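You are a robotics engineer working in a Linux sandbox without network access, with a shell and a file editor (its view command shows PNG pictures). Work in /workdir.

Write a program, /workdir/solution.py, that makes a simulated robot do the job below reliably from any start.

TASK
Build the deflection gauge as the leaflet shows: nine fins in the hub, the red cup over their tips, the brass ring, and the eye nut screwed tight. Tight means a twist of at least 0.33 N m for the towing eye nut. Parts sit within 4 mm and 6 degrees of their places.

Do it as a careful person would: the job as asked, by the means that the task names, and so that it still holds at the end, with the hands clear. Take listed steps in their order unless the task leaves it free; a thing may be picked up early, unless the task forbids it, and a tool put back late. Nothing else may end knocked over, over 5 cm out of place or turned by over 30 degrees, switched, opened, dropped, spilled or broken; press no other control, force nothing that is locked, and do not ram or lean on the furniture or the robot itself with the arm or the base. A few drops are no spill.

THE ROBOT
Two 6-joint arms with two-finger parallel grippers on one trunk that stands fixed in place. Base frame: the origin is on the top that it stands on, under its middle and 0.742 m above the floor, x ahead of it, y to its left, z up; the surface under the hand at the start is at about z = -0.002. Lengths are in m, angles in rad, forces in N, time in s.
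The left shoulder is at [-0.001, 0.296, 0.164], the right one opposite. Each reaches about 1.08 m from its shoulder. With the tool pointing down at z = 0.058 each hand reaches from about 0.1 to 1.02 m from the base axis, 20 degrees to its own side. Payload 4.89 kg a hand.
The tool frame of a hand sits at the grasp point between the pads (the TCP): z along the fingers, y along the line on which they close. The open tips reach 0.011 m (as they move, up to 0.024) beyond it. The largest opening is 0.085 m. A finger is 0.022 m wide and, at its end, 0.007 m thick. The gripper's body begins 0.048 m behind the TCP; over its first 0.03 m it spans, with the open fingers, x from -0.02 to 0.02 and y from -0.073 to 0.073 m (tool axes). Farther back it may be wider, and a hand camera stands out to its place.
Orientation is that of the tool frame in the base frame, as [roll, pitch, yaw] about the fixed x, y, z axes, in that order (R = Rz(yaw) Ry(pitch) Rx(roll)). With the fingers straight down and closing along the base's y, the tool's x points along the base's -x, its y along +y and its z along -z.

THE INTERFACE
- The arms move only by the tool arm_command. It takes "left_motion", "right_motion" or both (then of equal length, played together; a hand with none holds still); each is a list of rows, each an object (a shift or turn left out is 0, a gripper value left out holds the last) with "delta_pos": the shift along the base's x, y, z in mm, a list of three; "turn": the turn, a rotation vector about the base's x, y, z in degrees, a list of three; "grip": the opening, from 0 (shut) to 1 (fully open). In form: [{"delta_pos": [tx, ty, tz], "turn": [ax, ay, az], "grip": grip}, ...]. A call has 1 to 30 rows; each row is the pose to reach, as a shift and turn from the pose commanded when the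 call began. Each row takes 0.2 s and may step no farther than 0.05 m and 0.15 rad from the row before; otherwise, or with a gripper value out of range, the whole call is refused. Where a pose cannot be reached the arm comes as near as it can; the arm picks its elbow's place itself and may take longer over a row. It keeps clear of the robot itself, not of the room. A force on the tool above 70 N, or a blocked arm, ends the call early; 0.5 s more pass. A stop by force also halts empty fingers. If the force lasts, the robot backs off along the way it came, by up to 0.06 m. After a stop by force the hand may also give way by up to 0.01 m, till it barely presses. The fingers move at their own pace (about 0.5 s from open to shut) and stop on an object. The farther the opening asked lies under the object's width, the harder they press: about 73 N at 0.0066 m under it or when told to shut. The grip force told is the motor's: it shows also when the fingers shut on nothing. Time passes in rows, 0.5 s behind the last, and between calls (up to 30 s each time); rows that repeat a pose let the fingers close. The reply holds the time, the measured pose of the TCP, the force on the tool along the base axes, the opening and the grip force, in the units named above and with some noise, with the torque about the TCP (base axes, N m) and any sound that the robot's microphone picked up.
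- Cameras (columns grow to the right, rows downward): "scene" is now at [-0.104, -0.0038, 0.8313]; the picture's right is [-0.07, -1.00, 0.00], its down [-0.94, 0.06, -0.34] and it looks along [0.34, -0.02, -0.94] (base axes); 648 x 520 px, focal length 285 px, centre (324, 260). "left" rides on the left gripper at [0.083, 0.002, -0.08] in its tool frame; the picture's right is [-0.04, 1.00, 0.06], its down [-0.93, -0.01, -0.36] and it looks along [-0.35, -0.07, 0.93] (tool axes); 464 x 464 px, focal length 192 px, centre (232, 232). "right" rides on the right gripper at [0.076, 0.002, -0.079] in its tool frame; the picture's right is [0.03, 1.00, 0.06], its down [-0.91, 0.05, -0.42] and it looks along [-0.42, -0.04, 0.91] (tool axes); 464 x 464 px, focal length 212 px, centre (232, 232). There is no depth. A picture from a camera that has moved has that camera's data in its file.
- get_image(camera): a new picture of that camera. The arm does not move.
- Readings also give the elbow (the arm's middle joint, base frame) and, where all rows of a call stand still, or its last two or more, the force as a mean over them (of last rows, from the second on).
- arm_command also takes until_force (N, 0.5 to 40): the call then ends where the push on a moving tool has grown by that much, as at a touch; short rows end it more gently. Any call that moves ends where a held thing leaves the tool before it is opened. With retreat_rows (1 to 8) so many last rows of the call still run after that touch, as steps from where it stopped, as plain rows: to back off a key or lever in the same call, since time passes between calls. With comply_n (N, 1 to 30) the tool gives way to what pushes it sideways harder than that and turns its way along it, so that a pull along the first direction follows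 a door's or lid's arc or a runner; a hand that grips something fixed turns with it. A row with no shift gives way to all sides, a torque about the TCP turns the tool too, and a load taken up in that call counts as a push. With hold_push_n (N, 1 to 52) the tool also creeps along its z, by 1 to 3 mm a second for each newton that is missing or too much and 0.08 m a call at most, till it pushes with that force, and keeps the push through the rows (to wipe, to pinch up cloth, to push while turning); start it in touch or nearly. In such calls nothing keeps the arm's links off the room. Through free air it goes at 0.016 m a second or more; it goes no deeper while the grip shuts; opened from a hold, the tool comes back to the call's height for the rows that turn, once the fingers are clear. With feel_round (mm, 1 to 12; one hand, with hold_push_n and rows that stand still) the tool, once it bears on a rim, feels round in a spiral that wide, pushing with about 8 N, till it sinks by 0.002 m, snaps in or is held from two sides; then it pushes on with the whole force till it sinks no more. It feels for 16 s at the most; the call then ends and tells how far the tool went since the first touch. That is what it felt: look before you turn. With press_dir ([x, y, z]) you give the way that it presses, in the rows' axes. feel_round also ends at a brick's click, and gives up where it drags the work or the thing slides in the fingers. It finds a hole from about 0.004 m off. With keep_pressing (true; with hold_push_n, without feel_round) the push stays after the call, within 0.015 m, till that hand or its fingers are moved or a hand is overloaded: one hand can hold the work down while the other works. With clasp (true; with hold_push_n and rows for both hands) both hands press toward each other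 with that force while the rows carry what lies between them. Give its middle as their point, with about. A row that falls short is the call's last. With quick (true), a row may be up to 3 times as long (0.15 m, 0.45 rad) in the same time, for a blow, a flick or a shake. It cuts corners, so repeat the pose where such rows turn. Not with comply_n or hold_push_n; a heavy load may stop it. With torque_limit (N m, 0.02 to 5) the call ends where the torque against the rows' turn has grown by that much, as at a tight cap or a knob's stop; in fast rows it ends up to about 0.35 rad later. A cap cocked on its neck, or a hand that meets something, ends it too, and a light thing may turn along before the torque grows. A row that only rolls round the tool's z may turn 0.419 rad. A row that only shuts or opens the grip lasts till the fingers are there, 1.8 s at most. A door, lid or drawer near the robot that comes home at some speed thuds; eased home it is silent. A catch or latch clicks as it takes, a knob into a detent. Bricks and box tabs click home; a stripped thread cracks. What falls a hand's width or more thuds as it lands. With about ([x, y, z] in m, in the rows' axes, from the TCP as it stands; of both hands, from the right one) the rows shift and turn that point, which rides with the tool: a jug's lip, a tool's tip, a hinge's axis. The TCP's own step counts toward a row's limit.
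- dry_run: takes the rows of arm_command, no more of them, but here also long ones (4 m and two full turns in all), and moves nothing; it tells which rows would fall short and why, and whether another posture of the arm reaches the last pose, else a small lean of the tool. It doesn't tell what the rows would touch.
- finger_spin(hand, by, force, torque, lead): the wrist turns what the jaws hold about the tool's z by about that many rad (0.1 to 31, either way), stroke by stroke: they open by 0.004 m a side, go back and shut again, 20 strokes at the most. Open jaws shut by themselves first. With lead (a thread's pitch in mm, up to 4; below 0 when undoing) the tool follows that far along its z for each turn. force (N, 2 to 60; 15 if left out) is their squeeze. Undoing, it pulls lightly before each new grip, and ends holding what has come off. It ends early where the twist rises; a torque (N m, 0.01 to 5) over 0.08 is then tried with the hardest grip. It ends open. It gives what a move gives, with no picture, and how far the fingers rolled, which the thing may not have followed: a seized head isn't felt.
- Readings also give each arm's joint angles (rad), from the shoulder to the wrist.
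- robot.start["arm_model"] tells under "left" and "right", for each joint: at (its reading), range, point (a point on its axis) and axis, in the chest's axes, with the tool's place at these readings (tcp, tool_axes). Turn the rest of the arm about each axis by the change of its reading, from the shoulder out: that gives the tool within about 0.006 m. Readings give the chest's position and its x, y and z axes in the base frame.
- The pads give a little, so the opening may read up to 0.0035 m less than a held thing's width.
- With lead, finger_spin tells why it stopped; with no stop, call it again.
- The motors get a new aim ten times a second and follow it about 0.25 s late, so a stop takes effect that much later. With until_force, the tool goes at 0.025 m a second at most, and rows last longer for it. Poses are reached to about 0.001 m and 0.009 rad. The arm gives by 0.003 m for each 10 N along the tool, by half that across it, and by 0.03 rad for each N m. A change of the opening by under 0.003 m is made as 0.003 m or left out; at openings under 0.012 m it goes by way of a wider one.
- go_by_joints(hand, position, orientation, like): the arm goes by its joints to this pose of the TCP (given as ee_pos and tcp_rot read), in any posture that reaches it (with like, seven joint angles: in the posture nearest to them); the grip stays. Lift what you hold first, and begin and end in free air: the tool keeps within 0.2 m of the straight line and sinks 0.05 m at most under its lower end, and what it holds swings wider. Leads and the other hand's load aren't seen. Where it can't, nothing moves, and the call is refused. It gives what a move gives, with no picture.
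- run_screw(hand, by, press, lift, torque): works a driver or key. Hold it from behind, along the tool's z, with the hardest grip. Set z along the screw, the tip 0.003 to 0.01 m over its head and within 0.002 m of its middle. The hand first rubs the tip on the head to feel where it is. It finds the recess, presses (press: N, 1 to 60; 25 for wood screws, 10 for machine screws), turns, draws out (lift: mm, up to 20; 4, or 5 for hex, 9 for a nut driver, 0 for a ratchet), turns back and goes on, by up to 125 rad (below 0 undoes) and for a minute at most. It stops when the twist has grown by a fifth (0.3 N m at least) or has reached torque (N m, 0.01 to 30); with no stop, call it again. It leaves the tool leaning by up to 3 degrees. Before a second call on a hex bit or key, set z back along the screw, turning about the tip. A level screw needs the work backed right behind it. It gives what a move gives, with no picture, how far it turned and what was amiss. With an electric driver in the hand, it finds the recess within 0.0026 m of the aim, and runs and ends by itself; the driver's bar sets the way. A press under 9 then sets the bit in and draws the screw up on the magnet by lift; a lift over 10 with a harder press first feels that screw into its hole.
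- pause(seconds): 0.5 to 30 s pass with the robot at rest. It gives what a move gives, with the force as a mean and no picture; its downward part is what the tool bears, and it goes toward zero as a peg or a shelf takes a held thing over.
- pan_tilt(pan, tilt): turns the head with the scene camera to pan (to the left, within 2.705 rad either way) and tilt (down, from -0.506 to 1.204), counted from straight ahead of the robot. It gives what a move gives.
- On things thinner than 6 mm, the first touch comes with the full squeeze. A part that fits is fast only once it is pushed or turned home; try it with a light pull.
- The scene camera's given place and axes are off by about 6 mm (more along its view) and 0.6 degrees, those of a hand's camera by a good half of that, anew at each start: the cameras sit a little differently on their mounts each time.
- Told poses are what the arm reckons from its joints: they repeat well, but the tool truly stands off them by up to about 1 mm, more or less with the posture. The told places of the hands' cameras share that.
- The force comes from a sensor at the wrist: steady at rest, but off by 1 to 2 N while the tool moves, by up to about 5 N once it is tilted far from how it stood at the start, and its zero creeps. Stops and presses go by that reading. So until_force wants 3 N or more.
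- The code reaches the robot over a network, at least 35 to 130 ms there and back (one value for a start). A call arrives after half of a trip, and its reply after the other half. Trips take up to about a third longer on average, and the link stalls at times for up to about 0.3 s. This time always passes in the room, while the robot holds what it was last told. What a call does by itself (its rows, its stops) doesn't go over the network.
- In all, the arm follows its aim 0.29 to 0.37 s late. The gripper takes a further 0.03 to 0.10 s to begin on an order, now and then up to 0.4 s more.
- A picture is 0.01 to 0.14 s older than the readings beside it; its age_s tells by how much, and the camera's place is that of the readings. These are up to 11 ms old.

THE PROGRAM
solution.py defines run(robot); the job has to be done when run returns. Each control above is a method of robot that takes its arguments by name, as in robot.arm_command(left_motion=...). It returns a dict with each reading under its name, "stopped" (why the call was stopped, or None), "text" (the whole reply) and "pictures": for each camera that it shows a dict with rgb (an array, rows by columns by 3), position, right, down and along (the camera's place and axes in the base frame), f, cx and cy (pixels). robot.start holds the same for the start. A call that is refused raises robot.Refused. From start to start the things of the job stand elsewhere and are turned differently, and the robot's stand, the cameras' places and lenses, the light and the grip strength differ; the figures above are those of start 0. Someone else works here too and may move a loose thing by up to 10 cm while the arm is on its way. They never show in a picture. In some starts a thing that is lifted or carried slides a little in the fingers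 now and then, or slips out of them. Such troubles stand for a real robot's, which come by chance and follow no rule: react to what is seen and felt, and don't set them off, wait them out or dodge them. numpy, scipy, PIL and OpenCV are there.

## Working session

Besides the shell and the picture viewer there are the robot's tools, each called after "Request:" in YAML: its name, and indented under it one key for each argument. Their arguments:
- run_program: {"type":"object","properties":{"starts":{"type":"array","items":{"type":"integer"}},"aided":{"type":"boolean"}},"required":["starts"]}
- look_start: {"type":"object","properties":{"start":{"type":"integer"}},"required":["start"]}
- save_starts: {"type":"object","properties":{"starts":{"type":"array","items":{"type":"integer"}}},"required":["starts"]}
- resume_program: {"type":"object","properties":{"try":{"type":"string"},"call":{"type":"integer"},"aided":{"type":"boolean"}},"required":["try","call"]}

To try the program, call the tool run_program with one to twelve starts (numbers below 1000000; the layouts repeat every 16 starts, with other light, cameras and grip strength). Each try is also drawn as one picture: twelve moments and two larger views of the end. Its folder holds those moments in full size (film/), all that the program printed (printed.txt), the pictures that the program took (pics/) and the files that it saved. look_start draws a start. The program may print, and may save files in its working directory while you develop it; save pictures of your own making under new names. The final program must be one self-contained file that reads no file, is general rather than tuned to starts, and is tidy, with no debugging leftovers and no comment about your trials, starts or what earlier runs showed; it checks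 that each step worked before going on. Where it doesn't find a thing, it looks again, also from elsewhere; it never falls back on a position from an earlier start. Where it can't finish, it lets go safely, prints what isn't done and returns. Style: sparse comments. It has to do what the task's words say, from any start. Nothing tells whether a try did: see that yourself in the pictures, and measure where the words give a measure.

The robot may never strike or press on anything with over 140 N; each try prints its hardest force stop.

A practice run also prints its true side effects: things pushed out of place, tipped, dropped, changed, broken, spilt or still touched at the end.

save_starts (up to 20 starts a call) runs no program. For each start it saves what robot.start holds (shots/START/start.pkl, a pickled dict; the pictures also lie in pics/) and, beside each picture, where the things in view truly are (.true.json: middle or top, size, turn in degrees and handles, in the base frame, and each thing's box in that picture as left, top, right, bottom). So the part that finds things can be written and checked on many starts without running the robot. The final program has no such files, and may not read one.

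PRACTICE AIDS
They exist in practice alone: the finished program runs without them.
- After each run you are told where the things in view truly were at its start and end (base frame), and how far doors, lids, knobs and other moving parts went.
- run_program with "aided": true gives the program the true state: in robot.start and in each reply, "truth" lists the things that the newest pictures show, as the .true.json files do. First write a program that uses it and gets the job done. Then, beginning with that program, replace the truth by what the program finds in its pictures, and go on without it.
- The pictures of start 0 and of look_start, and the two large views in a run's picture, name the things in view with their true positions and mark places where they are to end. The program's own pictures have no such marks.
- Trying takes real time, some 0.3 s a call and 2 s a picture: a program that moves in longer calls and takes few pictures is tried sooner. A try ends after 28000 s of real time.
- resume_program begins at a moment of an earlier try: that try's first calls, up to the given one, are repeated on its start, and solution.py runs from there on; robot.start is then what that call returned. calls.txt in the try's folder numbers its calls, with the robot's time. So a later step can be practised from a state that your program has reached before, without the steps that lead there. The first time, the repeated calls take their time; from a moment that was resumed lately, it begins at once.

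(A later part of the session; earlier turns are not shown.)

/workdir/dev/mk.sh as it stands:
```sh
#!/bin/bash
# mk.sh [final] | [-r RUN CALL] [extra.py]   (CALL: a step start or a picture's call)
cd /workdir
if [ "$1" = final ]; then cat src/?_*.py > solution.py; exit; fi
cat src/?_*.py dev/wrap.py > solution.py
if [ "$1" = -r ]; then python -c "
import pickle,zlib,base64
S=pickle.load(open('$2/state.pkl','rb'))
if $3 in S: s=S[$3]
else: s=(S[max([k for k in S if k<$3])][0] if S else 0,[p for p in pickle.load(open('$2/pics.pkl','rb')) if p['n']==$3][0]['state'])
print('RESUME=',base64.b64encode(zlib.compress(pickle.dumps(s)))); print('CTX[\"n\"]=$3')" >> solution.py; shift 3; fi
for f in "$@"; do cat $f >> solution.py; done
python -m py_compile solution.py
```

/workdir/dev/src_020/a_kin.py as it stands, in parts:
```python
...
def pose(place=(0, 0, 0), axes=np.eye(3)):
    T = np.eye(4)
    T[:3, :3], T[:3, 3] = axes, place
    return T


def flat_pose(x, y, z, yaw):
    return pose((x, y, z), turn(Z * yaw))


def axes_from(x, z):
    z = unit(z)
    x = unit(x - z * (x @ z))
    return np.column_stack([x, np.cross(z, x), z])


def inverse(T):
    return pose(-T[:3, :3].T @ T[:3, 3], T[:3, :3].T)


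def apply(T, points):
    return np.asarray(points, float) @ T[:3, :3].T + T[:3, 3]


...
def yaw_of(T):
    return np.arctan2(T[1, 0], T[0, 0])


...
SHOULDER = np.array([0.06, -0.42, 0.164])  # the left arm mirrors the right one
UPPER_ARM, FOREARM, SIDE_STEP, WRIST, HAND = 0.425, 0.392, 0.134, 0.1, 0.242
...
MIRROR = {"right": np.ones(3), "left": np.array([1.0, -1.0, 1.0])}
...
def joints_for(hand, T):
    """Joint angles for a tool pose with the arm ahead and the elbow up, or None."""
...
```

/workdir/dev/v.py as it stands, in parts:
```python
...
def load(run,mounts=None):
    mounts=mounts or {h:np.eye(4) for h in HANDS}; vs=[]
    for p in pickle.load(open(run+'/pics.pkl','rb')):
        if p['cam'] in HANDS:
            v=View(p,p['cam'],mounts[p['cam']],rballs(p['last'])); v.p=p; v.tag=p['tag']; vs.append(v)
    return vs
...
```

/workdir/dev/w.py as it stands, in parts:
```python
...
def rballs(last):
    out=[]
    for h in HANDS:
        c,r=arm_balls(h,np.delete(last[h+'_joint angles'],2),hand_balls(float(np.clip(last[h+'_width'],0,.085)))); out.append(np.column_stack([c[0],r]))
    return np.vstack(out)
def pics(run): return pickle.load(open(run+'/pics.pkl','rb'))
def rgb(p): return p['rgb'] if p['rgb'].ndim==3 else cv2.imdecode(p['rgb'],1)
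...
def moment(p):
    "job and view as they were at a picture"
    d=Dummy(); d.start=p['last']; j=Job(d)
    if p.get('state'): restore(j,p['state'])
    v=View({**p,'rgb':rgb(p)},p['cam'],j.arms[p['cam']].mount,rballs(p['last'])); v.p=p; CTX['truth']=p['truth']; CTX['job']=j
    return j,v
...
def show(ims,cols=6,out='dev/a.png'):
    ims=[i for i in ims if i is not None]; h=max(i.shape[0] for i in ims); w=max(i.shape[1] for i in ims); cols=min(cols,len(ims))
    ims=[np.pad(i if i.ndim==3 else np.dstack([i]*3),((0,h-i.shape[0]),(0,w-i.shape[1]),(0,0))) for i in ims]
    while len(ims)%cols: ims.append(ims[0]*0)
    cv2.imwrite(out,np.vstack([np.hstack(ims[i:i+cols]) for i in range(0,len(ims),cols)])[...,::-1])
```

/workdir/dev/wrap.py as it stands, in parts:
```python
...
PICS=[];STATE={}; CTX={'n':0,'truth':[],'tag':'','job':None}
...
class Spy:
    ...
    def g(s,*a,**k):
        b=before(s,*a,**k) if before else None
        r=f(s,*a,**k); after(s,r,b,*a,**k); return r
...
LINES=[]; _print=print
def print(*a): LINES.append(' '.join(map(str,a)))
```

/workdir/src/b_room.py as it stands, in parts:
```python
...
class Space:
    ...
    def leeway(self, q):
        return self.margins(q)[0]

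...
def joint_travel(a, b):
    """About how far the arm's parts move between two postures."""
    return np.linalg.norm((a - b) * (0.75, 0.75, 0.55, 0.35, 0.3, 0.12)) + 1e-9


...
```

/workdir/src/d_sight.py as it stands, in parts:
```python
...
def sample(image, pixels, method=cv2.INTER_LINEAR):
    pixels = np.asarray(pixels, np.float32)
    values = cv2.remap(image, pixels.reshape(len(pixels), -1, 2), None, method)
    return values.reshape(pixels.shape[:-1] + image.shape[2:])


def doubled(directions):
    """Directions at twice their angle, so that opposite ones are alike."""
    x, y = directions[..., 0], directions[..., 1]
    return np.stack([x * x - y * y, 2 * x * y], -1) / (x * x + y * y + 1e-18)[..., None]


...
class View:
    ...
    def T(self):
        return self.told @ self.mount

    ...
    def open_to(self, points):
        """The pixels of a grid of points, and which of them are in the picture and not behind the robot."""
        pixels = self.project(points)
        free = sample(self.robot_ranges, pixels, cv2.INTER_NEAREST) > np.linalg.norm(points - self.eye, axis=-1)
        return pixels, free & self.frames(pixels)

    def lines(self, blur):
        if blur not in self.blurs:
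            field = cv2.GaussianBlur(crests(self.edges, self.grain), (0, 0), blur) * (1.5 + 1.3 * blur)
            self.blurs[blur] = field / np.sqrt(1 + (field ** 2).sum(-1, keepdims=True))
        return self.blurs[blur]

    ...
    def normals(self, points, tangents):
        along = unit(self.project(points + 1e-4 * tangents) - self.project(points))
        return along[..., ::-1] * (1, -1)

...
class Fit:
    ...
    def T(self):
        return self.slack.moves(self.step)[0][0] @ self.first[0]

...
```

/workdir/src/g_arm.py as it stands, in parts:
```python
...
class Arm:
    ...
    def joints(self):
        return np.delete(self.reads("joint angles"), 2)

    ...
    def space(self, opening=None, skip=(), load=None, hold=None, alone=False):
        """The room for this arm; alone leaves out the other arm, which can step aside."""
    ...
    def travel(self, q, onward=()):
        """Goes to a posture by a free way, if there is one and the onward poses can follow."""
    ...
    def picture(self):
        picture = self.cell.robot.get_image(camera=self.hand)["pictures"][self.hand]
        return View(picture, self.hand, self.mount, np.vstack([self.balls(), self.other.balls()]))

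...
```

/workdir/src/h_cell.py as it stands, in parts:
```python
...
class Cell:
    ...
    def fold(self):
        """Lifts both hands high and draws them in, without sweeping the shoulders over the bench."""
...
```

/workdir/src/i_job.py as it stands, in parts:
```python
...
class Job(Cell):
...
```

View /workdir/runs/022_start24/film.png

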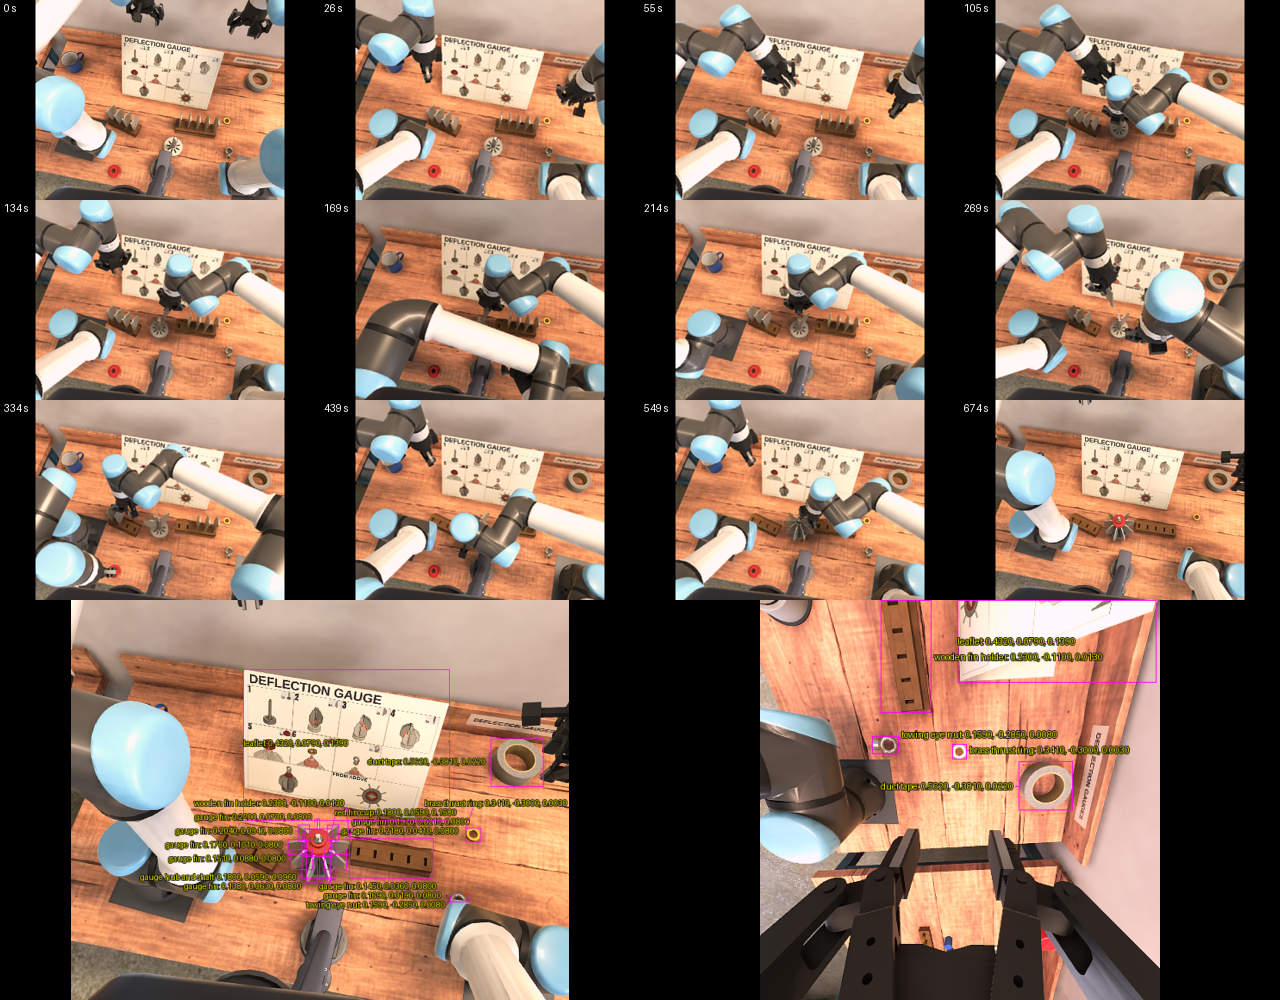

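```bash
cd /workdir && cat > dev/x3.py <<'E'
def run(robot):
    ims=[]
    try:
        for pan,tilt in((1.3,.1),(0,.05),(-1.3,.1),(2.6,.2)):
            robot.pan_tilt(pan=pan,tilt=tilt); p=robot.get_image(camera='scene')['pictures']['scene']; ims.append(p)
    except Exception as e: _print(repr(e)[:100]); ims.append(robot.start['pictures']['scene'])
    pickle.dump(ims,open('sc.pkl','wb'))
E
bash dev/mk.sh dev/x3.py; ls shots | tr '\n' ' '; export OMP_NUM_THREADS=1; cat > dev/t1.py <<'E'
exec(open('dev/w.py').read())
for s in sorted(os.listdir('shots'),key=int):
    S=pickle.load(open('shots/%s/start.pkl'%s,'rb')); p=S['pictures']['scene']
    B=rballs(S); hi=B[B[:,2]>.45]
    print(s,np.round(p['position'],2),np.round(p['along'],2),'x<%.2f y %.2f..%.2f z<%.2f'%((hi[:,0]+hi[:,3]).max(),(hi[:,1]-hi[:,3]).min(),(hi[:,1]+hi[:,3]).max(),(B[:,2]+B[:,3]).max()),'q1',S['left_joint angles'][0],S['right_joint angles'][0])
E
python dev/t1.py
```

```text
0 1 10 11 13 14 15 16 17 18 19 20 26 27 29 3 31 32 4 48 5 6 7 8 9 0 [-0.1  -0.    0.83] [ 0.34 -0.02 -0.94] x<0.61 y -0.67..0.41 z<0.65 q1 0.457 -0.529
1 [-0.1   0.01  0.84] [ 0.42  0.06 -0.91] x<0.56 y -0.48..0.45 z<0.70 q1 0.464 0.009
3 [-0.1   0.06  1.11] [ 0.37  0.05 -0.93] x<0.63 y -0.43..0.63 z<0.65 q1 -0.382 0.555
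4 [-0.07 -0.03  1.01] [ 0.18  0.17 -0.97] x<0.46 y -0.42..0.49 z<0.65 q1 -0.127 0.738
5 [-0.1   0.01  0.83] [ 0.35  0.03 -0.94] x<0.60 y -0.68..0.41 z<0.66 q1 0.59 -0.541
6 [-0.1   0.02  1.04] [ 0.37  0.03 -0.93] x<0.56 y -0.48..0.49 z<0.65 q1 -0.038 0.009
7 [-0.32  0.34  1.48] [ 0.39 -0.11 -0.91] x<0.56 y -0.48..0.79 z<0.65 q1 2.093 0.007
8 [-0.13  0.04  1.03] [ 0.4   0.01 -0.92] x<0.56 y -0.47..0.48 z<0.69 q1 0.171 0.122
9 [-0.09 -0.01  0.84] [ 0.45 -0.09 -0.89] x<0.61 y -0.69..0.41 z<0.67 q1 0.464 -0.579
10 [-0.08  0.05  1.  ] [ 0.3  -0.09 -0.95] x<0.52 y -0.51..0.44 z<0.69 q1 0.522 -0.237
11 [-0.11  0.02  0.83] [ 0.34  0.13 -0.93] x<0.62 y -0.47..0.47 z<0.68 q1 0.019 0.11
13 [0.47 0.11 1.16] [-0.26 -0.13 -0.96] x<0.70 y -0.48..0.62 z<0.64 q1 -0.538 0.007
14 [-0.1   0.    0.83] [ 0.37  0.02 -0.93] x<0.56 y -0.48..0.41 z<0.65 q1 0.609 0.009
15 [-0.22 -0.29  1.11] [ 0.46  0.36 -0.81] x<0.65 y -0.50..0.82 z<0.78 q1 2.752 0.15
16 [-1.29 -2.09  1.57] [ 0.55  0.68 -0.48] x<0.60 y -0.68..0.45 z<0.70 q1 0.478 -0.517
17 [-0.1   0.01  0.83] [ 0.33  0.03 -0.94] x<0.56 y -0.48..0.44 z<0.70 q1 0.508 0.009
18 [-0.1   0.08  1.01] [ 0.34 -0.15 -0.93] x<0.56 y -0.48..0.47 z<0.67 q1 0.349 0.009
19 [-0.07 -0.02  1.01] [ 0.34  0.17 -0.92] x<0.60 y -0.43..0.60 z<0.65 q1 -0.408 0.375
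20 [-0.1   0.    0.83] [ 0.38  0.03 -0.92] x<0.46 y -0.42..0.49 z<0.65 q1 -0.126 0.754
26 [-0.1   0.    0.84] [ 0.43  0.   -0.9 ] x<0.60 y -0.54..0.42 z<0.64 q1 0.429 -0.283
27 [-0.08 -0.08  1.03] [ 0.34  0.16 -0.93] x<0.62 y -0.47..0.49 z<0.69 q1 -0.012 0.105
29 [0.64 0.17 1.14] [-0.41 -0.18 -0.89] x<0.70 y -0.48..0.64 z<0.68 q1 -0.682 0.005
31 [-0.26 -0.37  0.84] [ 0.53  0.43 -0.73] x<0.44 y -0.50..0.46 z<0.67 q1 0.641 0.176
32 [-0.1   0.    0.83] [ 0.35  0.01 -0.94] x<0.67 y -0.65..0.43 z<0.68 q1 0.374 -0.377
48 [-0.1  -0.    0.84] [ 0.4  -0.02 -0.92] x<0.62 y -0.65..0.41 z<0.69 q1 0.45 -0.424
```

Request:
run_program:
  starts: [8]
  aided: true

```text
start 8: the program ran to its end; ended at 0 s after 1 calls; force stops 0; side effects: none; picture: runs/023_start8/film.png
truly, at the start (base frame, m): gauge hub and shaft middle [0.115, -0.025, 0.096], turned -175.0 degrees; gauge fin middle [0.237, -0.029, 0.08], turned 5.0 degrees; gauge fin middle [0.241, -0.069, 0.08], turned 5.0 degrees; gauge fin middle [0.244, -0.109, 0.08], turned 5.0 degrees; gauge fin middle [0.248, -0.149, 0.08], turned 5.0 degrees; gauge fin middle [0.252, -0.189, 0.08], turned 5.0 degrees; gauge fin middle [0.188, 0.287, 0.08], turned -11.0 degrees; gauge fin middle [0.18, 0.247, 0.08], turned -11.0 degrees; gauge fin middle [0.173, 0.208, 0.08], turned -11.0 degrees; gauge fin middle [0.165, 0.168, 0.08], turned -11.0 degrees; brass thrust ring middle [0.309, -0.255, 0.003], turned -51.0 degrees; towing eye nut middle [0.16, -0.285, 0.008], turned 86.0 degrees; leaflet middle [0.432, 0.079, 0.139], turned -87.0 degrees; wooden fin holder middle [0.162, 0.23, 0.013], turned -101.0 degrees; duct tape middle [0.562, -0.381, 0.022], turned -133.0 degrees
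truly, at the end (base frame, m): gauge hub and shaft middle [0.115, -0.025, 0.096], turned -175.0 degrees; gauge fin middle [0.237, -0.029, 0.08], turned 5.0 degrees; gauge fin middle [0.241, -0.069, 0.08], turned 5.0 degrees; gauge fin middle [0.244, -0.109, 0.08], turned 5.0 degrees; gauge fin middle [0.248, -0.149, 0.08], turned 5.0 degrees; gauge fin middle [0.252, -0.189, 0.08], turned 5.0 degrees; gauge fin middle [0.188, 0.287, 0.08], turned -11.0 degrees; gauge fin middle [0.18, 0.247, 0.08], turned -11.0 degrees; gauge fin middle [0.173, 0.208, 0.08], turned -11.0 degrees; gauge fin middle [0.165, 0.168, 0.08], turned -11.0 degrees; brass thrust ring middle [0.309, -0.255, 0.003], turned -51.0 degrees; towing eye nut middle [0.16, -0.285, 0.008], turned 86.0 degrees; leaflet middle [0.432, 0.079, 0.139], turned -87.0 degrees; wooden fin holder middle [0.162, 0.23, 0.013], turned -101.0 degrees; duct tape middle [0.562, -0.381, 0.022], turned -133.0 degrees
Refused('no such method')
```

```bash
cd /workdir && cat > dev/x3.py <<'E'
def run(robot):
    job=CTX['job']=Job(Spy(robot)); job.fold()
    try:
        for a in job.arms.values():
            m=MIRROR[a.hand][1]
            for az in (0.1,0.75,1.9):
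                d=np.array([np.cos(az),np.sin(az)*m,0.]); best=[]
                for pitch in (-.15,-.4):
                  for out in (.15,.2,.25,.3,.35):
                   for side in (-.1,0,.1,.2):
                    q1=a.joints[0]; p=(SHOULDER+out*np.array([np.cos(q1),np.sin(q1),0])+(SIDE_STEP+side)*np.array([-np.sin(q1),np.cos(q1),0])+Z*.36)*MIRROR[a.hand]
                    z=d*np.cos(pitch)+Z*np.sin(pitch); T=pose(p+HAND*z,axes_from(Z,z)); q=joints_for(a.hand,T)
                    if q is not None and T[0,3]<.55 and abs(T[1,3])<.7 and a.space().leeway(q)>.01: best.append((3*abs(q[0]-q1)-pitch+.2*joint_travel(q,a.joints),q))
                if any(a.travel(q) for _,q in sorted(best,key=first)[:4]): a.picture()
    finally: pickle.dump(PICS,open('pics.pkl','wb')); _print(len(PICS),[l for l in LINES if 'NOTE' in l][:2])
E
bash dev/mk.sh dev/x3.py
```

```text
(no output)
```

Request:
run_program:
  starts: [8,10,11,15]
  aided: true

```text
start 8: the program ran to its end; ended at 65 s after 31 calls; force stops 0; side effects: none; picture: runs/024_start8/film.png
truly, at the start (base frame, m): gauge hub and shaft middle [0.115, -0.025, 0.096], turned -175.0 degrees; gauge fin middle [0.237, -0.029, 0.08], turned 5.0 degrees; gauge fin middle [0.241, -0.069, 0.08], turned 5.0 degrees; gauge fin middle [0.244, -0.109, 0.08], turned 5.0 degrees; gauge fin middle [0.248, -0.149, 0.08], turned 5.0 degrees; gauge fin middle [0.252, -0.189, 0.08], turned 5.0 degrees; gauge fin middle [0.188, 0.287, 0.08], turned -11.0 degrees; gauge fin middle [0.18, 0.247, 0.08], turned -11.0 degrees; gauge fin middle [0.173, 0.208, 0.08], turned -11.0 degrees; gauge fin middle [0.165, 0.168, 0.08], turned -11.0 degrees; brass thrust ring middle [0.309, -0.255, 0.003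], turned -51.0 degrees; towing eye nut middle [0.16, -0.285, 0.008], turned 86.0 degrees; leaflet middle [0.432, 0.079, 0.139], turned -87.0 degrees; wooden fin holder middle [0.162, 0.23, 0.013], turned -101.0 degrees; duct tape middle [0.562, -0.381, 0.022], turned -133.0 degrees
truly, at the end (base frame, m): gauge hub and shaft middle [0.115, -0.025, 0.096], turned -175.0 degrees; gauge fin middle [0.237, -0.029, 0.08], turned 5.0 degrees; gauge fin middle [0.241, -0.069, 0.08], turned 5.0 degrees; gauge fin middle [0.244, -0.109, 0.08], turned 5.0 degrees; gauge fin middle [0.248, -0.149, 0.08], turned 5.0 degrees; gauge fin middle [0.252, -0.189, 0.08], turned 5.0 degrees; gauge fin middle [0.188, 0.287, 0.08], turned -11.0 degrees; gauge fin middle [0.18, 0.247, 0.08], turned -11.0 degrees; gauge fin middle [0.173, 0.208, 0.08], turned -11.0 degrees; gauge fin middle [0.165, 0.168, 0.08], turned -11.0 degrees; red fin cup middle [-0.058, 0.208, 0.012], turned 100.0 degrees; brass thrust ring middle [0.309, -0.255, 0.003], turned -51.0 degrees; towing eye nut middle [0.16, -0.285, 0.008], turned 86.0 degrees; leaflet middle [0.432, 0.079, 0.139], turned -87.0 degrees; wooden fin holder middle [0.23, -0.11, 0.013], turned -85.0 degrees
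6 []

start 10: the program ran to its end; ended at 50 s after 27 calls; force stops 0; side effects: none; picture: runs/024_start10/film.png
truly, at the start (base frame, m): 
truly, at the end (base frame, m): gauge hub and shaft middle [0.127, -0.008, 0.1], turned 59.0 degrees; gauge fin middle [0.277, 0.254, 0.082], turned -8.0 degrees; gauge fin middle [0.271, 0.211, 0.082], turned -8.0 degrees; gauge fin middle [0.265, 0.167, 0.082], turned -8.0 degrees; gauge fin middle [0.26, 0.124, 0.082], turned -8.0 degrees; gauge fin middle [0.254, 0.081, 0.082], turned -8.0 degrees; gauge fin middle [0.218, -0.172, 0.082], turned 1.0 degrees; gauge fin middle [0.219, -0.216, 0.082], turned 1.0 degrees; gauge fin middle [0.22, -0.259, 0.082], turned 1.0 degrees; gauge fin middle [0.221, -0.303, 0.082], turned 1.0 degrees; red fin cup middle [-0.018, 0.196, 0.01], turned -56.0 degrees; brass thrust ring middle [0.081, -0.233, -0.001], turned 16.0 degrees; towing eye nut middle [0.045, -0.103, 0.004], turned -74.0 degrees; leaflet middle [0.464, -0.061, 0.13], turned -95.0 degrees
6 []

start 11: the program ran to its end; ended at 64 s after 31 calls; force stops 0; side effects: none; picture: runs/024_start11/film.png
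truly, at the start (base frame, m): 
truly, at the end (base frame, m): gauge hub and shaft middle [0.149, 0.041, 0.094], turned 63.0 degrees; gauge fin middle [0.178, 0.403, 0.077], turned 37.0 degrees; gauge fin middle [0.203, 0.371, 0.077], turned 37.0 degrees; gauge fin middle [0.227, 0.339, 0.077], turned 37.0 degrees; gauge fin middle [0.251, 0.307, 0.077], turned 37.0 degrees; gauge fin middle [0.275, 0.276, 0.077], turned 37.0 degrees; gauge fin middle [0.192, -0.107, 0.077], turned -1.0 degrees; gauge fin middle [0.191, -0.147, 0.077], turned -1.0 degrees; gauge fin middle [0.19, -0.187, 0.077], turned 0.0 degrees; gauge fin middle [0.189, -0.227, 0.077], turned -1.0 degrees; red fin cup middle [0.02, 0.116, 0.011], turned 70.0 degrees; brass thrust ring middle [0.056, -0.161, 0.001], turned -136.0 degrees; towing eye nut middle [0.063, -0.087, 0.006], turned -160.0 degrees; leaflet middle [0.456, 0.031, 0.14], turned -87.0 degrees; wooden fin holder middle [0.176, -0.166, 0.012], turned -91.0 degrees
6 []

start 15: the program ran to its end; ended at 68 s after 31 calls; force stops 0; side effects: none; picture: runs/024_start15/film.png
truly, at the start (base frame, m): 
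truly, at the end (base frame, m): gauge hub and shaft middle [0.134, 0.015, 0.091], turned 160.0 degrees; gauge fin middle [0.212, 0.376, 0.075], turned -2.0 degrees; gauge fin middle [0.211, 0.337, 0.075], turned -2.0 degrees; gauge fin middle [0.209, 0.298, 0.075], turned -2.0 degrees; gauge fin middle [0.208, 0.259, 0.075], turned -2.0 degrees; gauge fin middle [0.206, 0.221, 0.075], turned -2.0 degrees; gauge fin middle [0.132, -0.182, 0.075], turned 25.0 degrees; gauge fin middle [0.148, -0.217, 0.075], turned 25.0 degrees; gauge fin middle [0.165, -0.252, 0.075], turned 25.0 degrees; gauge fin middle [0.181, -0.288, 0.075], turned 23.0 degrees; red fin cup middle [0.054, 0.291, 0.01], turned -83.0 degrees; brass thrust ring middle [0.268, -0.271, 0.001], turned -11.0 degrees; towing eye nut middle [0.057, -0.107, 0.006], turned -22.0 degrees; leaflet middle [0.44, -0.086, 0.133], turned -91.0 degrees
6 []
```

```bash
cd /workdir && export OMP_NUM_THREADS=1; cat > dev/t1.py <<'E'
exec(open('dev/w.py').read())
ims=[]
for r in sorted(glob.glob('runs/024_*')):
    P=pics(r); print(r,len(P)); ims+=[cv2.resize(rgb(p)[:330],(300,213),interpolation=cv2.INTER_AREA) for p in P]+[np.zeros((213,300,3),np.uint8)]*(6-len(P))
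S=pickle.load(open('shots/16/start.pkl','rb')); ims.append(cv2.resize(S['pictures']['scene']['rgb'][30:360,100:560],(300,213),interpolation=cv2.INTER_AREA))
show(ims,6)
E
python dev/t1.py
```

```text
runs/024_start10 6
runs/024_start11 6
runs/024_start15 6
runs/024_start8 6
```

View /workdir/dev/a.png

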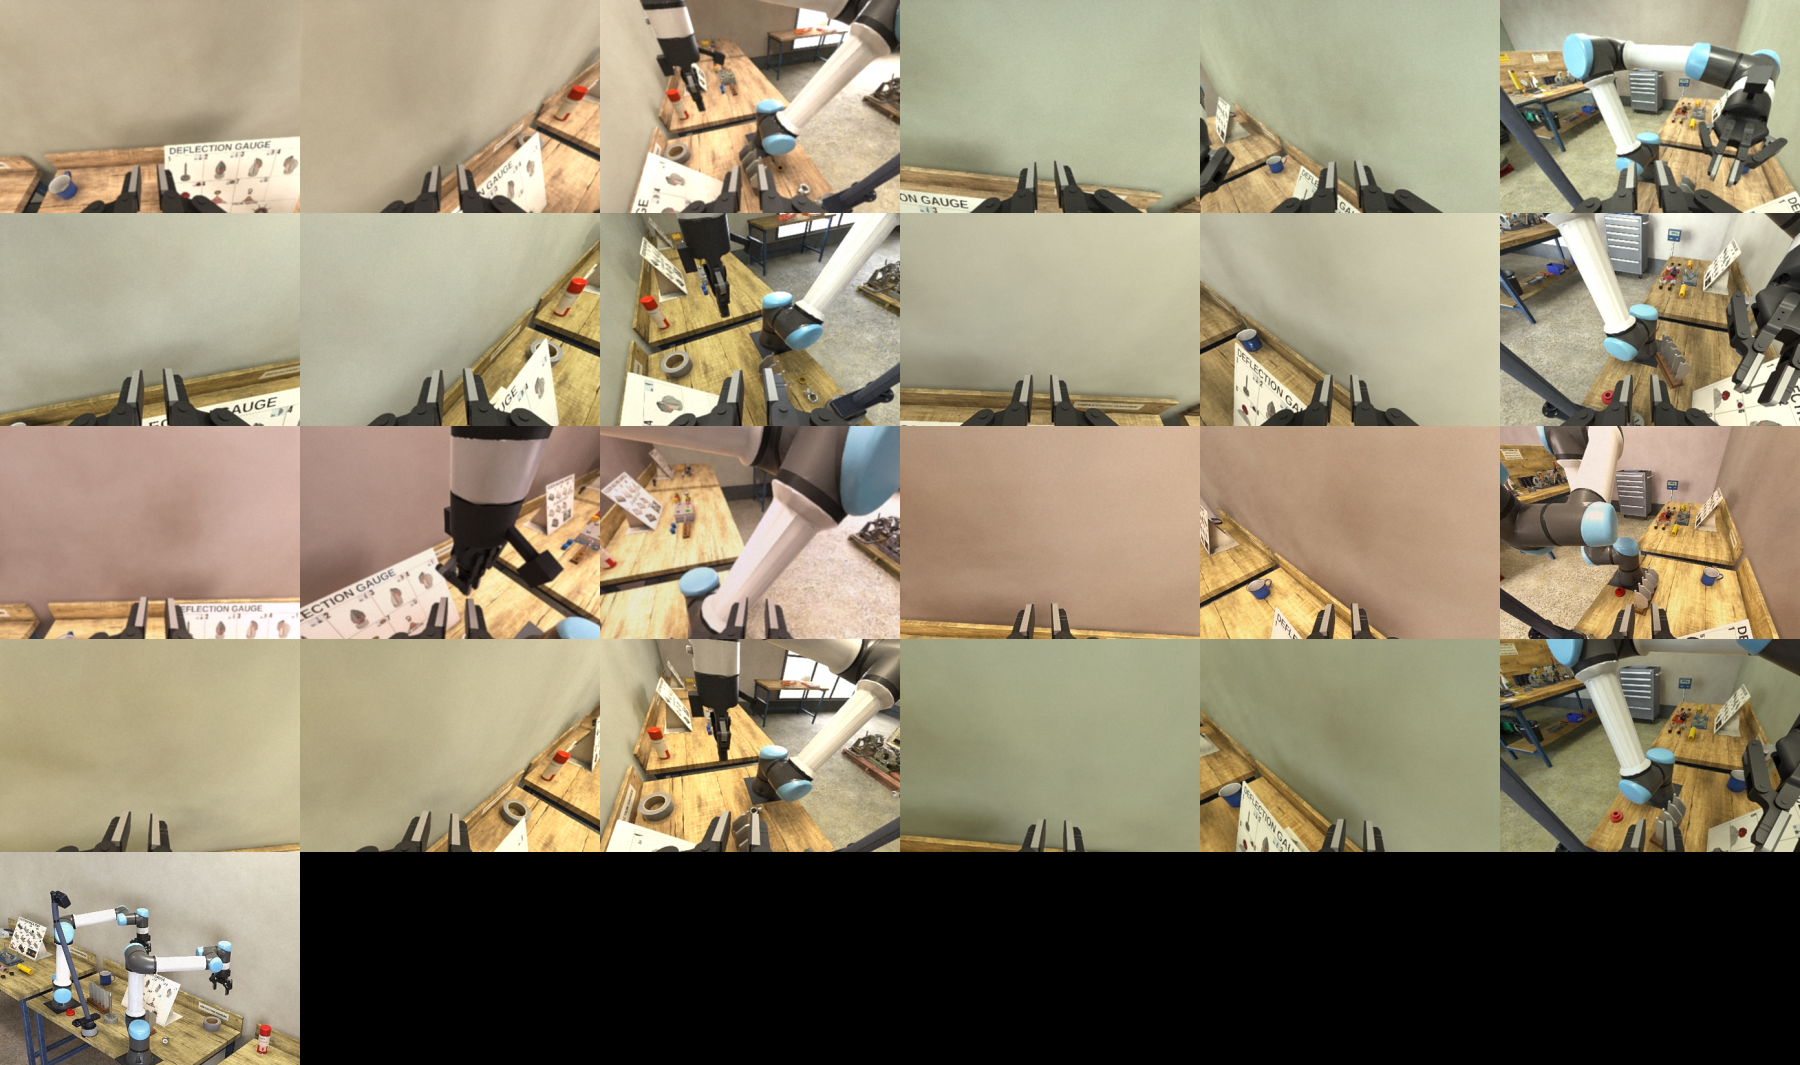

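```bash
cd /workdir && export OMP_NUM_THREADS=1 OPENBLAS_NUM_THREADS=1; cat > dev/t1.py <<'E'
exec(open('dev/w.py').read())
seen=set()
for r in sorted(glob.glob('runs/02[012]_*')):
    n=int(r.split('start')[1])%16
    if n in seen: continue
    seen.add(n); P=pics(r); later=[p for p in P if p['state']][0]; j=moment(later)[0]
    V=[moment({**p,'state':later['state']})[1] for p in P if p['tag'] in('survey','finding the parts')]
    L=[t for t in j.things if t.name=='leaflet']
    if not L: print(n,'no leaflet'); continue
    T=L[0].T
    if apply(inverse(T),j.hub.T[:3,3])[0]>0: T=T@flat_pose(0,0,0,np.pi)
    d,a,h=[g.ravel() for g in np.meshgrid(np.arange(.1,.36,.004),np.arange(-.3,.3,.012),np.arange(.03,.13,.005))]
    t=np.concatenate([np.linspace(-.5,-.2,10),np.linspace(.2,.5,10)]); u=np.column_stack([-np.sin(a),np.cos(a),0*a])
    pts=apply(T,np.column_stack([d,0*d,h])[:,None]+t[:,None]*u[:,None]); tg=(u@T[:3,:3].T)[:,None]; sc=np.zeros(len(d))
    for v in V:
        for k in range(0,len(d),20000):
            s=slice(k,k+20000); px,sh=v.open_to(pts[s]); sc[s]+=((sample(v.lines(1),px)*doubled(v.normals(pts[s],tg[s]))).sum(-1)*sh).sum(1)
    k=sc.argmax(); print(n,'leaflet',T[:2,3].round(3),'%.0f'%np.degrees(yaw_of(T)),'lip d %.3f ang %.0f h %.3f  sc %.0f'%(d[k],np.degrees(a[k]),h[k],sc[k]),'x at y=-.4,0,.4',np.interp([-.4,0,.4],pts[k,:,1],pts[k,:,0]).round(2),flush=True)
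E
python dev/t1.py
```

```text
0 leaflet [ 0.476 -0.034] 5 lip d 0.244 ang -1 h 0.065  sc 13 x at y=-.4,0,.4 [0.75 0.72 0.69]
1 leaflet [ 0.411 -0.036] 3 lip d 0.216 ang -1 h 0.030  sc 15 x at y=-.4,0,.4 [0.64 0.63 0.61]
13 leaflet [-0.182 -0.002] 172 lip d 0.144 ang 2 h 0.125  sc 18 x at y=-.4,0,.4 [-0.37 -0.37 -0.37]
3 leaflet [0.436 0.053] -3 lip d 0.188 ang 1 h 0.055  sc 14 x at y=-.4,0,.4 [0.6  0.62 0.64]
4 leaflet [0.458 0.065] -6 lip d 0.152 ang 1 h 0.060  sc 13 x at y=-.4,0,.4 [0.56 0.6  0.64]
7 leaflet [0.435 0.231] -1 lip d 0.104 ang -10 h 0.040  sc 16 x at y=-.4,0,.4 [0.45 0.5  0.57]
5 leaflet [0.4   0.075] 4 lip d 0.224 ang 0 h 0.105  sc 18 x at y=-.4,0,.4 [0.66 0.63 0.6 ]
6 leaflet [0.451 0.139] -7 lip d 0.104 ang -4 h 0.080  sc 12 x at y=-.4,0,.4 [0.46 0.53 0.61]
8 leaflet [0.433 0.08 ] 3 lip d 0.156 ang 1 h 0.060  sc 13 x at y=-.4,0,.4 [0.63 0.6  0.56]
9 leaflet [ 0.482 -0.038] -4 lip d 0.136 ang 8 h 0.035  sc 12 x at y=-.4,0,.4 [0.64 0.61 0.59]
10 leaflet [ 0.464 -0.061] -5 lip d 0.104 ang -9 h 0.040  sc 12 x at y=-.4,0,.4 [0.49 0.58 0.68]
11 leaflet [0.455 0.031] 3 lip d 0.204 ang -1 h 0.030  sc 8 x at y=-.4,0,.4 [0.68 0.66 0.64]
14 leaflet [0.422 0.041] -3 lip d 0.172 ang 0 h 0.055  sc 12 x at y=-.4,0,.4 [0.57 0.59 0.61]
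15 leaflet [ 0.44  -0.086] -1 lip d 0.100 ang 9 h 0.030  sc 13 x at y=-.4,0,.4 [0.58 0.53 0.47]
```

```bash
cd /workdir && grep -A26 "STEP tightening" runs/022_start25/log.txt | cut -c1-260 | sed 's/  */ /g; s/would fall short//' | head -24; echo; grep -B3 -A14 "slipped" runs/022_start26/log.txt | cut -c1-200 | sed 's/  */ /g' | head -16; grep -A8 "STEP fin 9" runs/022_start26/log.txt | cut -c1-200
```

```text
 356 714.2 STEP tightening the eye nut cpu 64
 357 714.2 DRY left hand : row 12, 13, 14, 15, 16, 17 (row 12: the arm would meet the robot's body; short by 0.012 m and 0.0 rad; no clear posture reaches the last pose from here)
 357 714.2 take left eye nut False cost 0.45 [ 0.1483 -0.3093 0.0066] w 46.7/26.7 F [-0.2 0. 0.4] 0.0
 358 714.2 DRY left hand : row 11, 12, 13, 14, 15, 16 (row 11: the arm would meet the robot's body; short by 0.022 m and 0.0 rad; no clear posture reaches the last pose from here; it does with the tool turned by [0.122, 0.506, -0
 358 714.2 take left eye nut False cost 0.20 [ 0.1483 -0.3093 0.0066] w 46.7/26.7 F [-0.2 0. 0.4] 0.0
 359 714.2 DRY left hand : row 11, 12, 13, 14, 15, 16 (row 11: the arm would meet the other arm; short by 0.027 m and 0.0 rad; no clear posture reaches the last pose from here; it does with the tool turned by [-0.122, 0.227, 0.07
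 359 714.2 take left eye nut False cost 0.45 [ 0.1483 -0.3093 0.0066] w 46.7/26.7 F [-0.2 0. 0.4] 0.0
 360 714.2 DRY left hand : row 9, 10, 11, 12, 13, 14, 15, 16 (row 9: the arm would meet the other arm; short by 0.009 m and 0.035 rad; no clear posture reaches the last pose from here)
 360 714.2 take left eye nut False cost 0.75 [ 0.1483 -0.3093 0.0066] w 46.7/26.7 F [-0.2 0. 0.4] 0.0
Trouble: no hand can get at the eye nut.
 361 714.2 DRY left hand : row 12, 13, 14, 15, 16, 17 (row 12: the arm would meet the robot's body; short by 0.012 m and 0.0 rad; no clear posture reaches the last pose from here)
 361 714.2 take left eye nut False cost 0.45 [ 0.1483 -0.3093 0.0066] w 46.7/26.7 F [-0.2 0. 0.4] 0.0
 362 714.2 DRY left hand : row 11, 12, 13, 14, 15, 16 (row 11: the arm would meet the robot's body; short by 0.022 m and 0.0 rad; no clear posture reaches the last pose from here; it does with the tool turned by [0.122, 0.506, -0
 362 714.2 take left eye nut False cost 0.20 [ 0.1483 -0.3093 0.0066] w 46.7/26.7 F [-0.2 0. 0.4] 0.0
 363 714.2 DRY left hand : row 11, 12, 13, 14, 15, 16 (row 11: the arm would meet the other arm; short by 0.027 m and 0.0 rad; no clear posture reaches the last pose from here; it does with the tool turned by [-0.122, 0.227, 0.07
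 363 714.2 take left eye nut False cost 0.45 [ 0.1483 -0.3093 0.0066] w 46.7/26.7 F [-0.2 0. 0.4] 0.0
 364 714.2 DRY left hand : row 9, 10, 11, 12, 13, 14, 15, 16 (row 9: the arm would meet the other arm; short by 0.009 m and 0.035 rad; no clear posture reaches the last pose from here)
 364 714.2 take left eye nut False cost 0.75 [ 0.1483 -0.3093 0.0066] w 46.7/26.7 F [-0.2 0. 0.4] 0.0
Trouble: no hand can get at the eye nut.
 365 714.2 DRY left hand : row 12, 13, 14, 15, 16, 17 (row 12: the arm would meet the robot's body; short by 0.012 m and 0.0 rad; no clear posture reaches the last pose from here)
 365 714.2 take left eye nut False cost 0.45 [ 0.1483 -0.3093 0.0066] w 46.7/26.7 F [-0.2 0. 0.4] 0.0
 366 714.2 DRY left hand : row 11, 12, 13, 14, 15, 16 (row 11: the arm would meet the robot's body; short by 0.022 m and 0.0 rad; no clear posture reaches the last pose from here; it does with the tool turned by [0.122, 0.506, -0
 366 714.2 take left eye nut False cost 0.20 [ 0.1483 -0.3093 0.0066] w 46.7/26.7 F [-0.2 0. 0.4] 0.0
 367 714.2 DRY left hand : row 11, 12, 13, 14, 15, 16 (row 11: the arm would meet the other arm; short by 0.027 m and 0.0 rad; no clear posture reaches the last pose from here; it does with the tool turned by [-0.122, 0.227, 0.07

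 262 535.3 sight fin True worth 0.62 pic 51 score 0.62 n 94 [ 0.2 -0.2 0. ] [-0.4 0.1 -0.5] TRUE-own [0.4 0. 0.3] tilt 0/0
 265 542.0 take right fin True cost 0.20 [0.2746 0.2536 0.0867] w 5.2/5.0 F [0.6 0.8 0.3] 91.4
 268 544.4 NOTE stopped in row 5 (right hand): the held thing left the tool; the commanded pose is now the measured one
Trouble: the fin slipped out of the fingers.
 273 550.8 look right [0.3823 0.2318 0.3354]
 277 561.7 look right [0.0983 0.2848 0.2739]
 281 569.8 look right [ 0.3544 -0.0571 0.2743]
 281 569.8 find fin True worth 0.76 [ 0.4169 0.212 -0.0037] pic 54 TRUE-own [ 0. -0.7 0.3] tilt 90/89
 284 602.4 look right [0.321 0.1382 0.2989]
 287 608.6 look right [0.5095 0.2852 0.2995]
 287 608.6 find fin True worth 0.83 [ 0.4169 0.2117 -0.0041] pic 56 TRUE-own [ 0.2 -1.1 0.2] tilt 90/90
Trouble: no hand can get at the fin.
Trouble: no hand can get at the fin.
Trouble: no hand can get at the fin.
Trouble: no hand can get at the fin.
Trouble: no hand can get at the fin.
 259  532.0 STEP fin 9 cpu 46
 262  535.3   sight fin True worth 0.62 pic 51 score 0.62 n 94 [ 0.2 -0.2  0. ] [-0.4  0.1 -0.5] TRUE-own [0.4 0.  0.3] tilt 0/0
 265  542.0  take right fin True cost 0.20 [0.2746 0.2536 0.0867] w 5.2/5.0 F [0.6 0.8 0.3] 91.4
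 268  544.4    NOTE stopped in row 5 (right hand): the held thing left the tool; the commanded pose is now the measured one
Trouble: the fin slipped out of the fingers.
 273  550.8   look right [0.3823 0.2318 0.3354]
 277  561.7   look right [0.0983 0.2848 0.2739]
 281  569.8   look right [ 0.3544 -0.0571  0.2743]
 281  569.8   find fin True worth 0.76 [ 0.4169  0.212  -0.0037] pic 54 TRUE-own [ 0.  -0.7  0.3] tilt 90/89
```

```bash
cd /workdir && grep -B3 -A9 "Trouble" runs/022_start29/log.txt | grep -v "look\|roll" | cut -c1-180 | sed 's/  */ /g' | head -32; grep -B4 -A3 "Trouble" runs/022_start30/log.txt | cut -c1-180 | sed 's/  */ /g'; grep -h "NOTE" runs/022_*/log.txt | grep -v "left the tool\|leant" | cut -c18-150 | sort | uniq -c | sort -rn | head -5
```

```text
 290 585.0 sight fin True worth 0.63 pic 62 score 0.63 n 83 [0.1 0.8 0.1] [ 0.3 0.1 -0.1] TRUE-own [-0.7 -0.8 -0.5] tilt 0/0
 290 585.0 STEP fin 9 cpu 83
 295 594.6 sight fin False worth 0.27 pic 63 score 0.27 n 76 [-0.3 -0.2 0. ] [ 0.7 -0.1 -0.4] TRUE-own [-1.7 -5.3 -0.5] tilt 0/5
Trouble: the fin is no longer where it was.
 309 610.3 find fin True worth 0.60 [ 0.2066 -0.1314 0.0797] pic 66 TRUE-own [-1. 0.2 -0.2] tilt 0/0
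 318 629.5 find fin True worth 0.57 [ 0.2068 -0.1315 0.0795] pic 68 TRUE-own [-0.8 -0.1 -0.1] tilt 0/0
 321 633.8 sight fin True worth 0.54 pic 69 score 0.54 n 99 [-0. 1.2 0.1] [ 0.6 -0.1 -0.4] TRUE-own [-0.7 -0.4 -0.1] tilt 0/0
 324 640.1 take right fin True cost 0.20 [ 0.2072 -0.1318 0.0796] w 4.5/4.5 F [-0.1 -0.8 0.9] 81.0
--
 358 704.9 sight red cup True worth 0.60 pic 74 score 0.50 n 136 [ 0.4 -0.4 -0.1] [0. 0. 0.] TRUE-own [ 0.1 1.1 -1.1] tilt 0/0
 358 704.9 STEP the brass ring cpu 89
 363 711.6 sight brass ring True worth 0.81 pic 75 score 0.76 n 104 [1. 1. 0.1] [ 0. 0. -0.] TRUE-own [-0.7 1. 0.2] tilt 0/0
Trouble: the fingers did not get hold of the brass ring.
 371 724.5 sight brass ring False worth 0.14 pic 76 score 0.14 n 107 [ 0.7 -3.8 -0.1] [ 0. 0. -0.] TRUE-own [ 13.3 -58. 0.2] tilt 0/0
Trouble: the brass ring is no longer where it was.
 384 744.5 find brass ring True worth 0.90 [0.1925 0.2258 0.0004] pic 79 TRUE-own [0.5 1.2 0.6] tilt 0/0
 391 752.4 find brass ring True worth 0.88 [0.1926 0.226 0.0007] pic 81 TRUE-own [0.4 1. 0.3] tilt 0/0
 396 764.0 sight brass ring True worth 0.88 pic 82 score 0.70 n 106 [0.1 0.2 0.1] [ 0. 0. -0.] TRUE-own [0.3 0.8 0.3] tilt 0/0
 399 770.0 take right brass ring True cost 0.00 [0.1926 0.2261 0.0007] w 33.3/33.1 F [-0.1 0.1 0.7] 84.6
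--
 444 857.2 sight hub True worth 0.59 pic 89 score 0.58 n 76 [ 0.3 -1.7 -0.4] [ 0. 0. -5.7] TRUE-own [-0.1 1.5 -1.3] tilt 0/0
Trouble: the fin has shifted.
 447 859.7 sight hub True worth 0.61 pic 90 score 0.51 n 82 [ 1.2 1. -0.1] [ 0. 0. -0.6] TRUE-own [-1.3 0.5 -1.2] tilt 0/0
 450 866.0 take right fin True cost 0.00 [0.229 0.0851 0.0805] w 4.5/4.5 F [ 0.5 -2.6 -5.4] 81.8
 324 655.4 STEP tightening the eye nut cpu 52
 325 655.4 DRY right hand would fall short: row 6, 7, 8, 9 (row 6: the arm would meet the robot's body; short by 0.014 m and 0.017 rad; another posture of the arm reaches the l
 325 655.4 take right eye nut False cost -0.20 [ 0.0308 -0.152 0.0024] w 46.8/28.6 F [ 1.1 -0.3 0.1] 0.1
 329 664.1 sight eye nut True worth 0.75 pic 58 score 0.61 n 107 [0.4 7.6 1.8] [11.5 0. -2.6] TRUE-own [-0. -0.3 0.6] tilt 103/102
Trouble: the eye nut has shifted.
 338 684.1 sight eye nut True worth 0.77 pic 59 score 0.63 n 108 [-0.2 0. -0.8] [ 0.3 0. -0.1] TRUE-own [ 0.2 -0.2 1.4] tilt 103/102
 341 690.8 take right eye nut True cost -0.20 [ 0.0311 -0.1521 0.0023] w 28.9/28.6 F [ 1. -1.1 0.9] 95.6
 347 700.9 slid pic 60 score 0.63 n 78 [-0.8 -0.2 0.8] [0. 0.8 0. ] TRUE-own [-0.2 -0.6 2.1] tilt 41/41
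      8 TE hardest press of base, trunk or arm so far: 68 N | stops so far: 6
      1 TE stopped in row 9 (left hand): the torque grew by the amount asked; the commanded pose is now the measured one
      1 TE stopped in row 7 (right hand): the torque grew by the amount asked; the commanded pose is now the measured one
      1 TE stopped in row 22 (right hand): the torque grew by the amount asked; the commanded pose is now the measured one
      1 TE stopped in row 18 (left hand): the torque grew by the amount asked; the commanded pose is now the measured one
```

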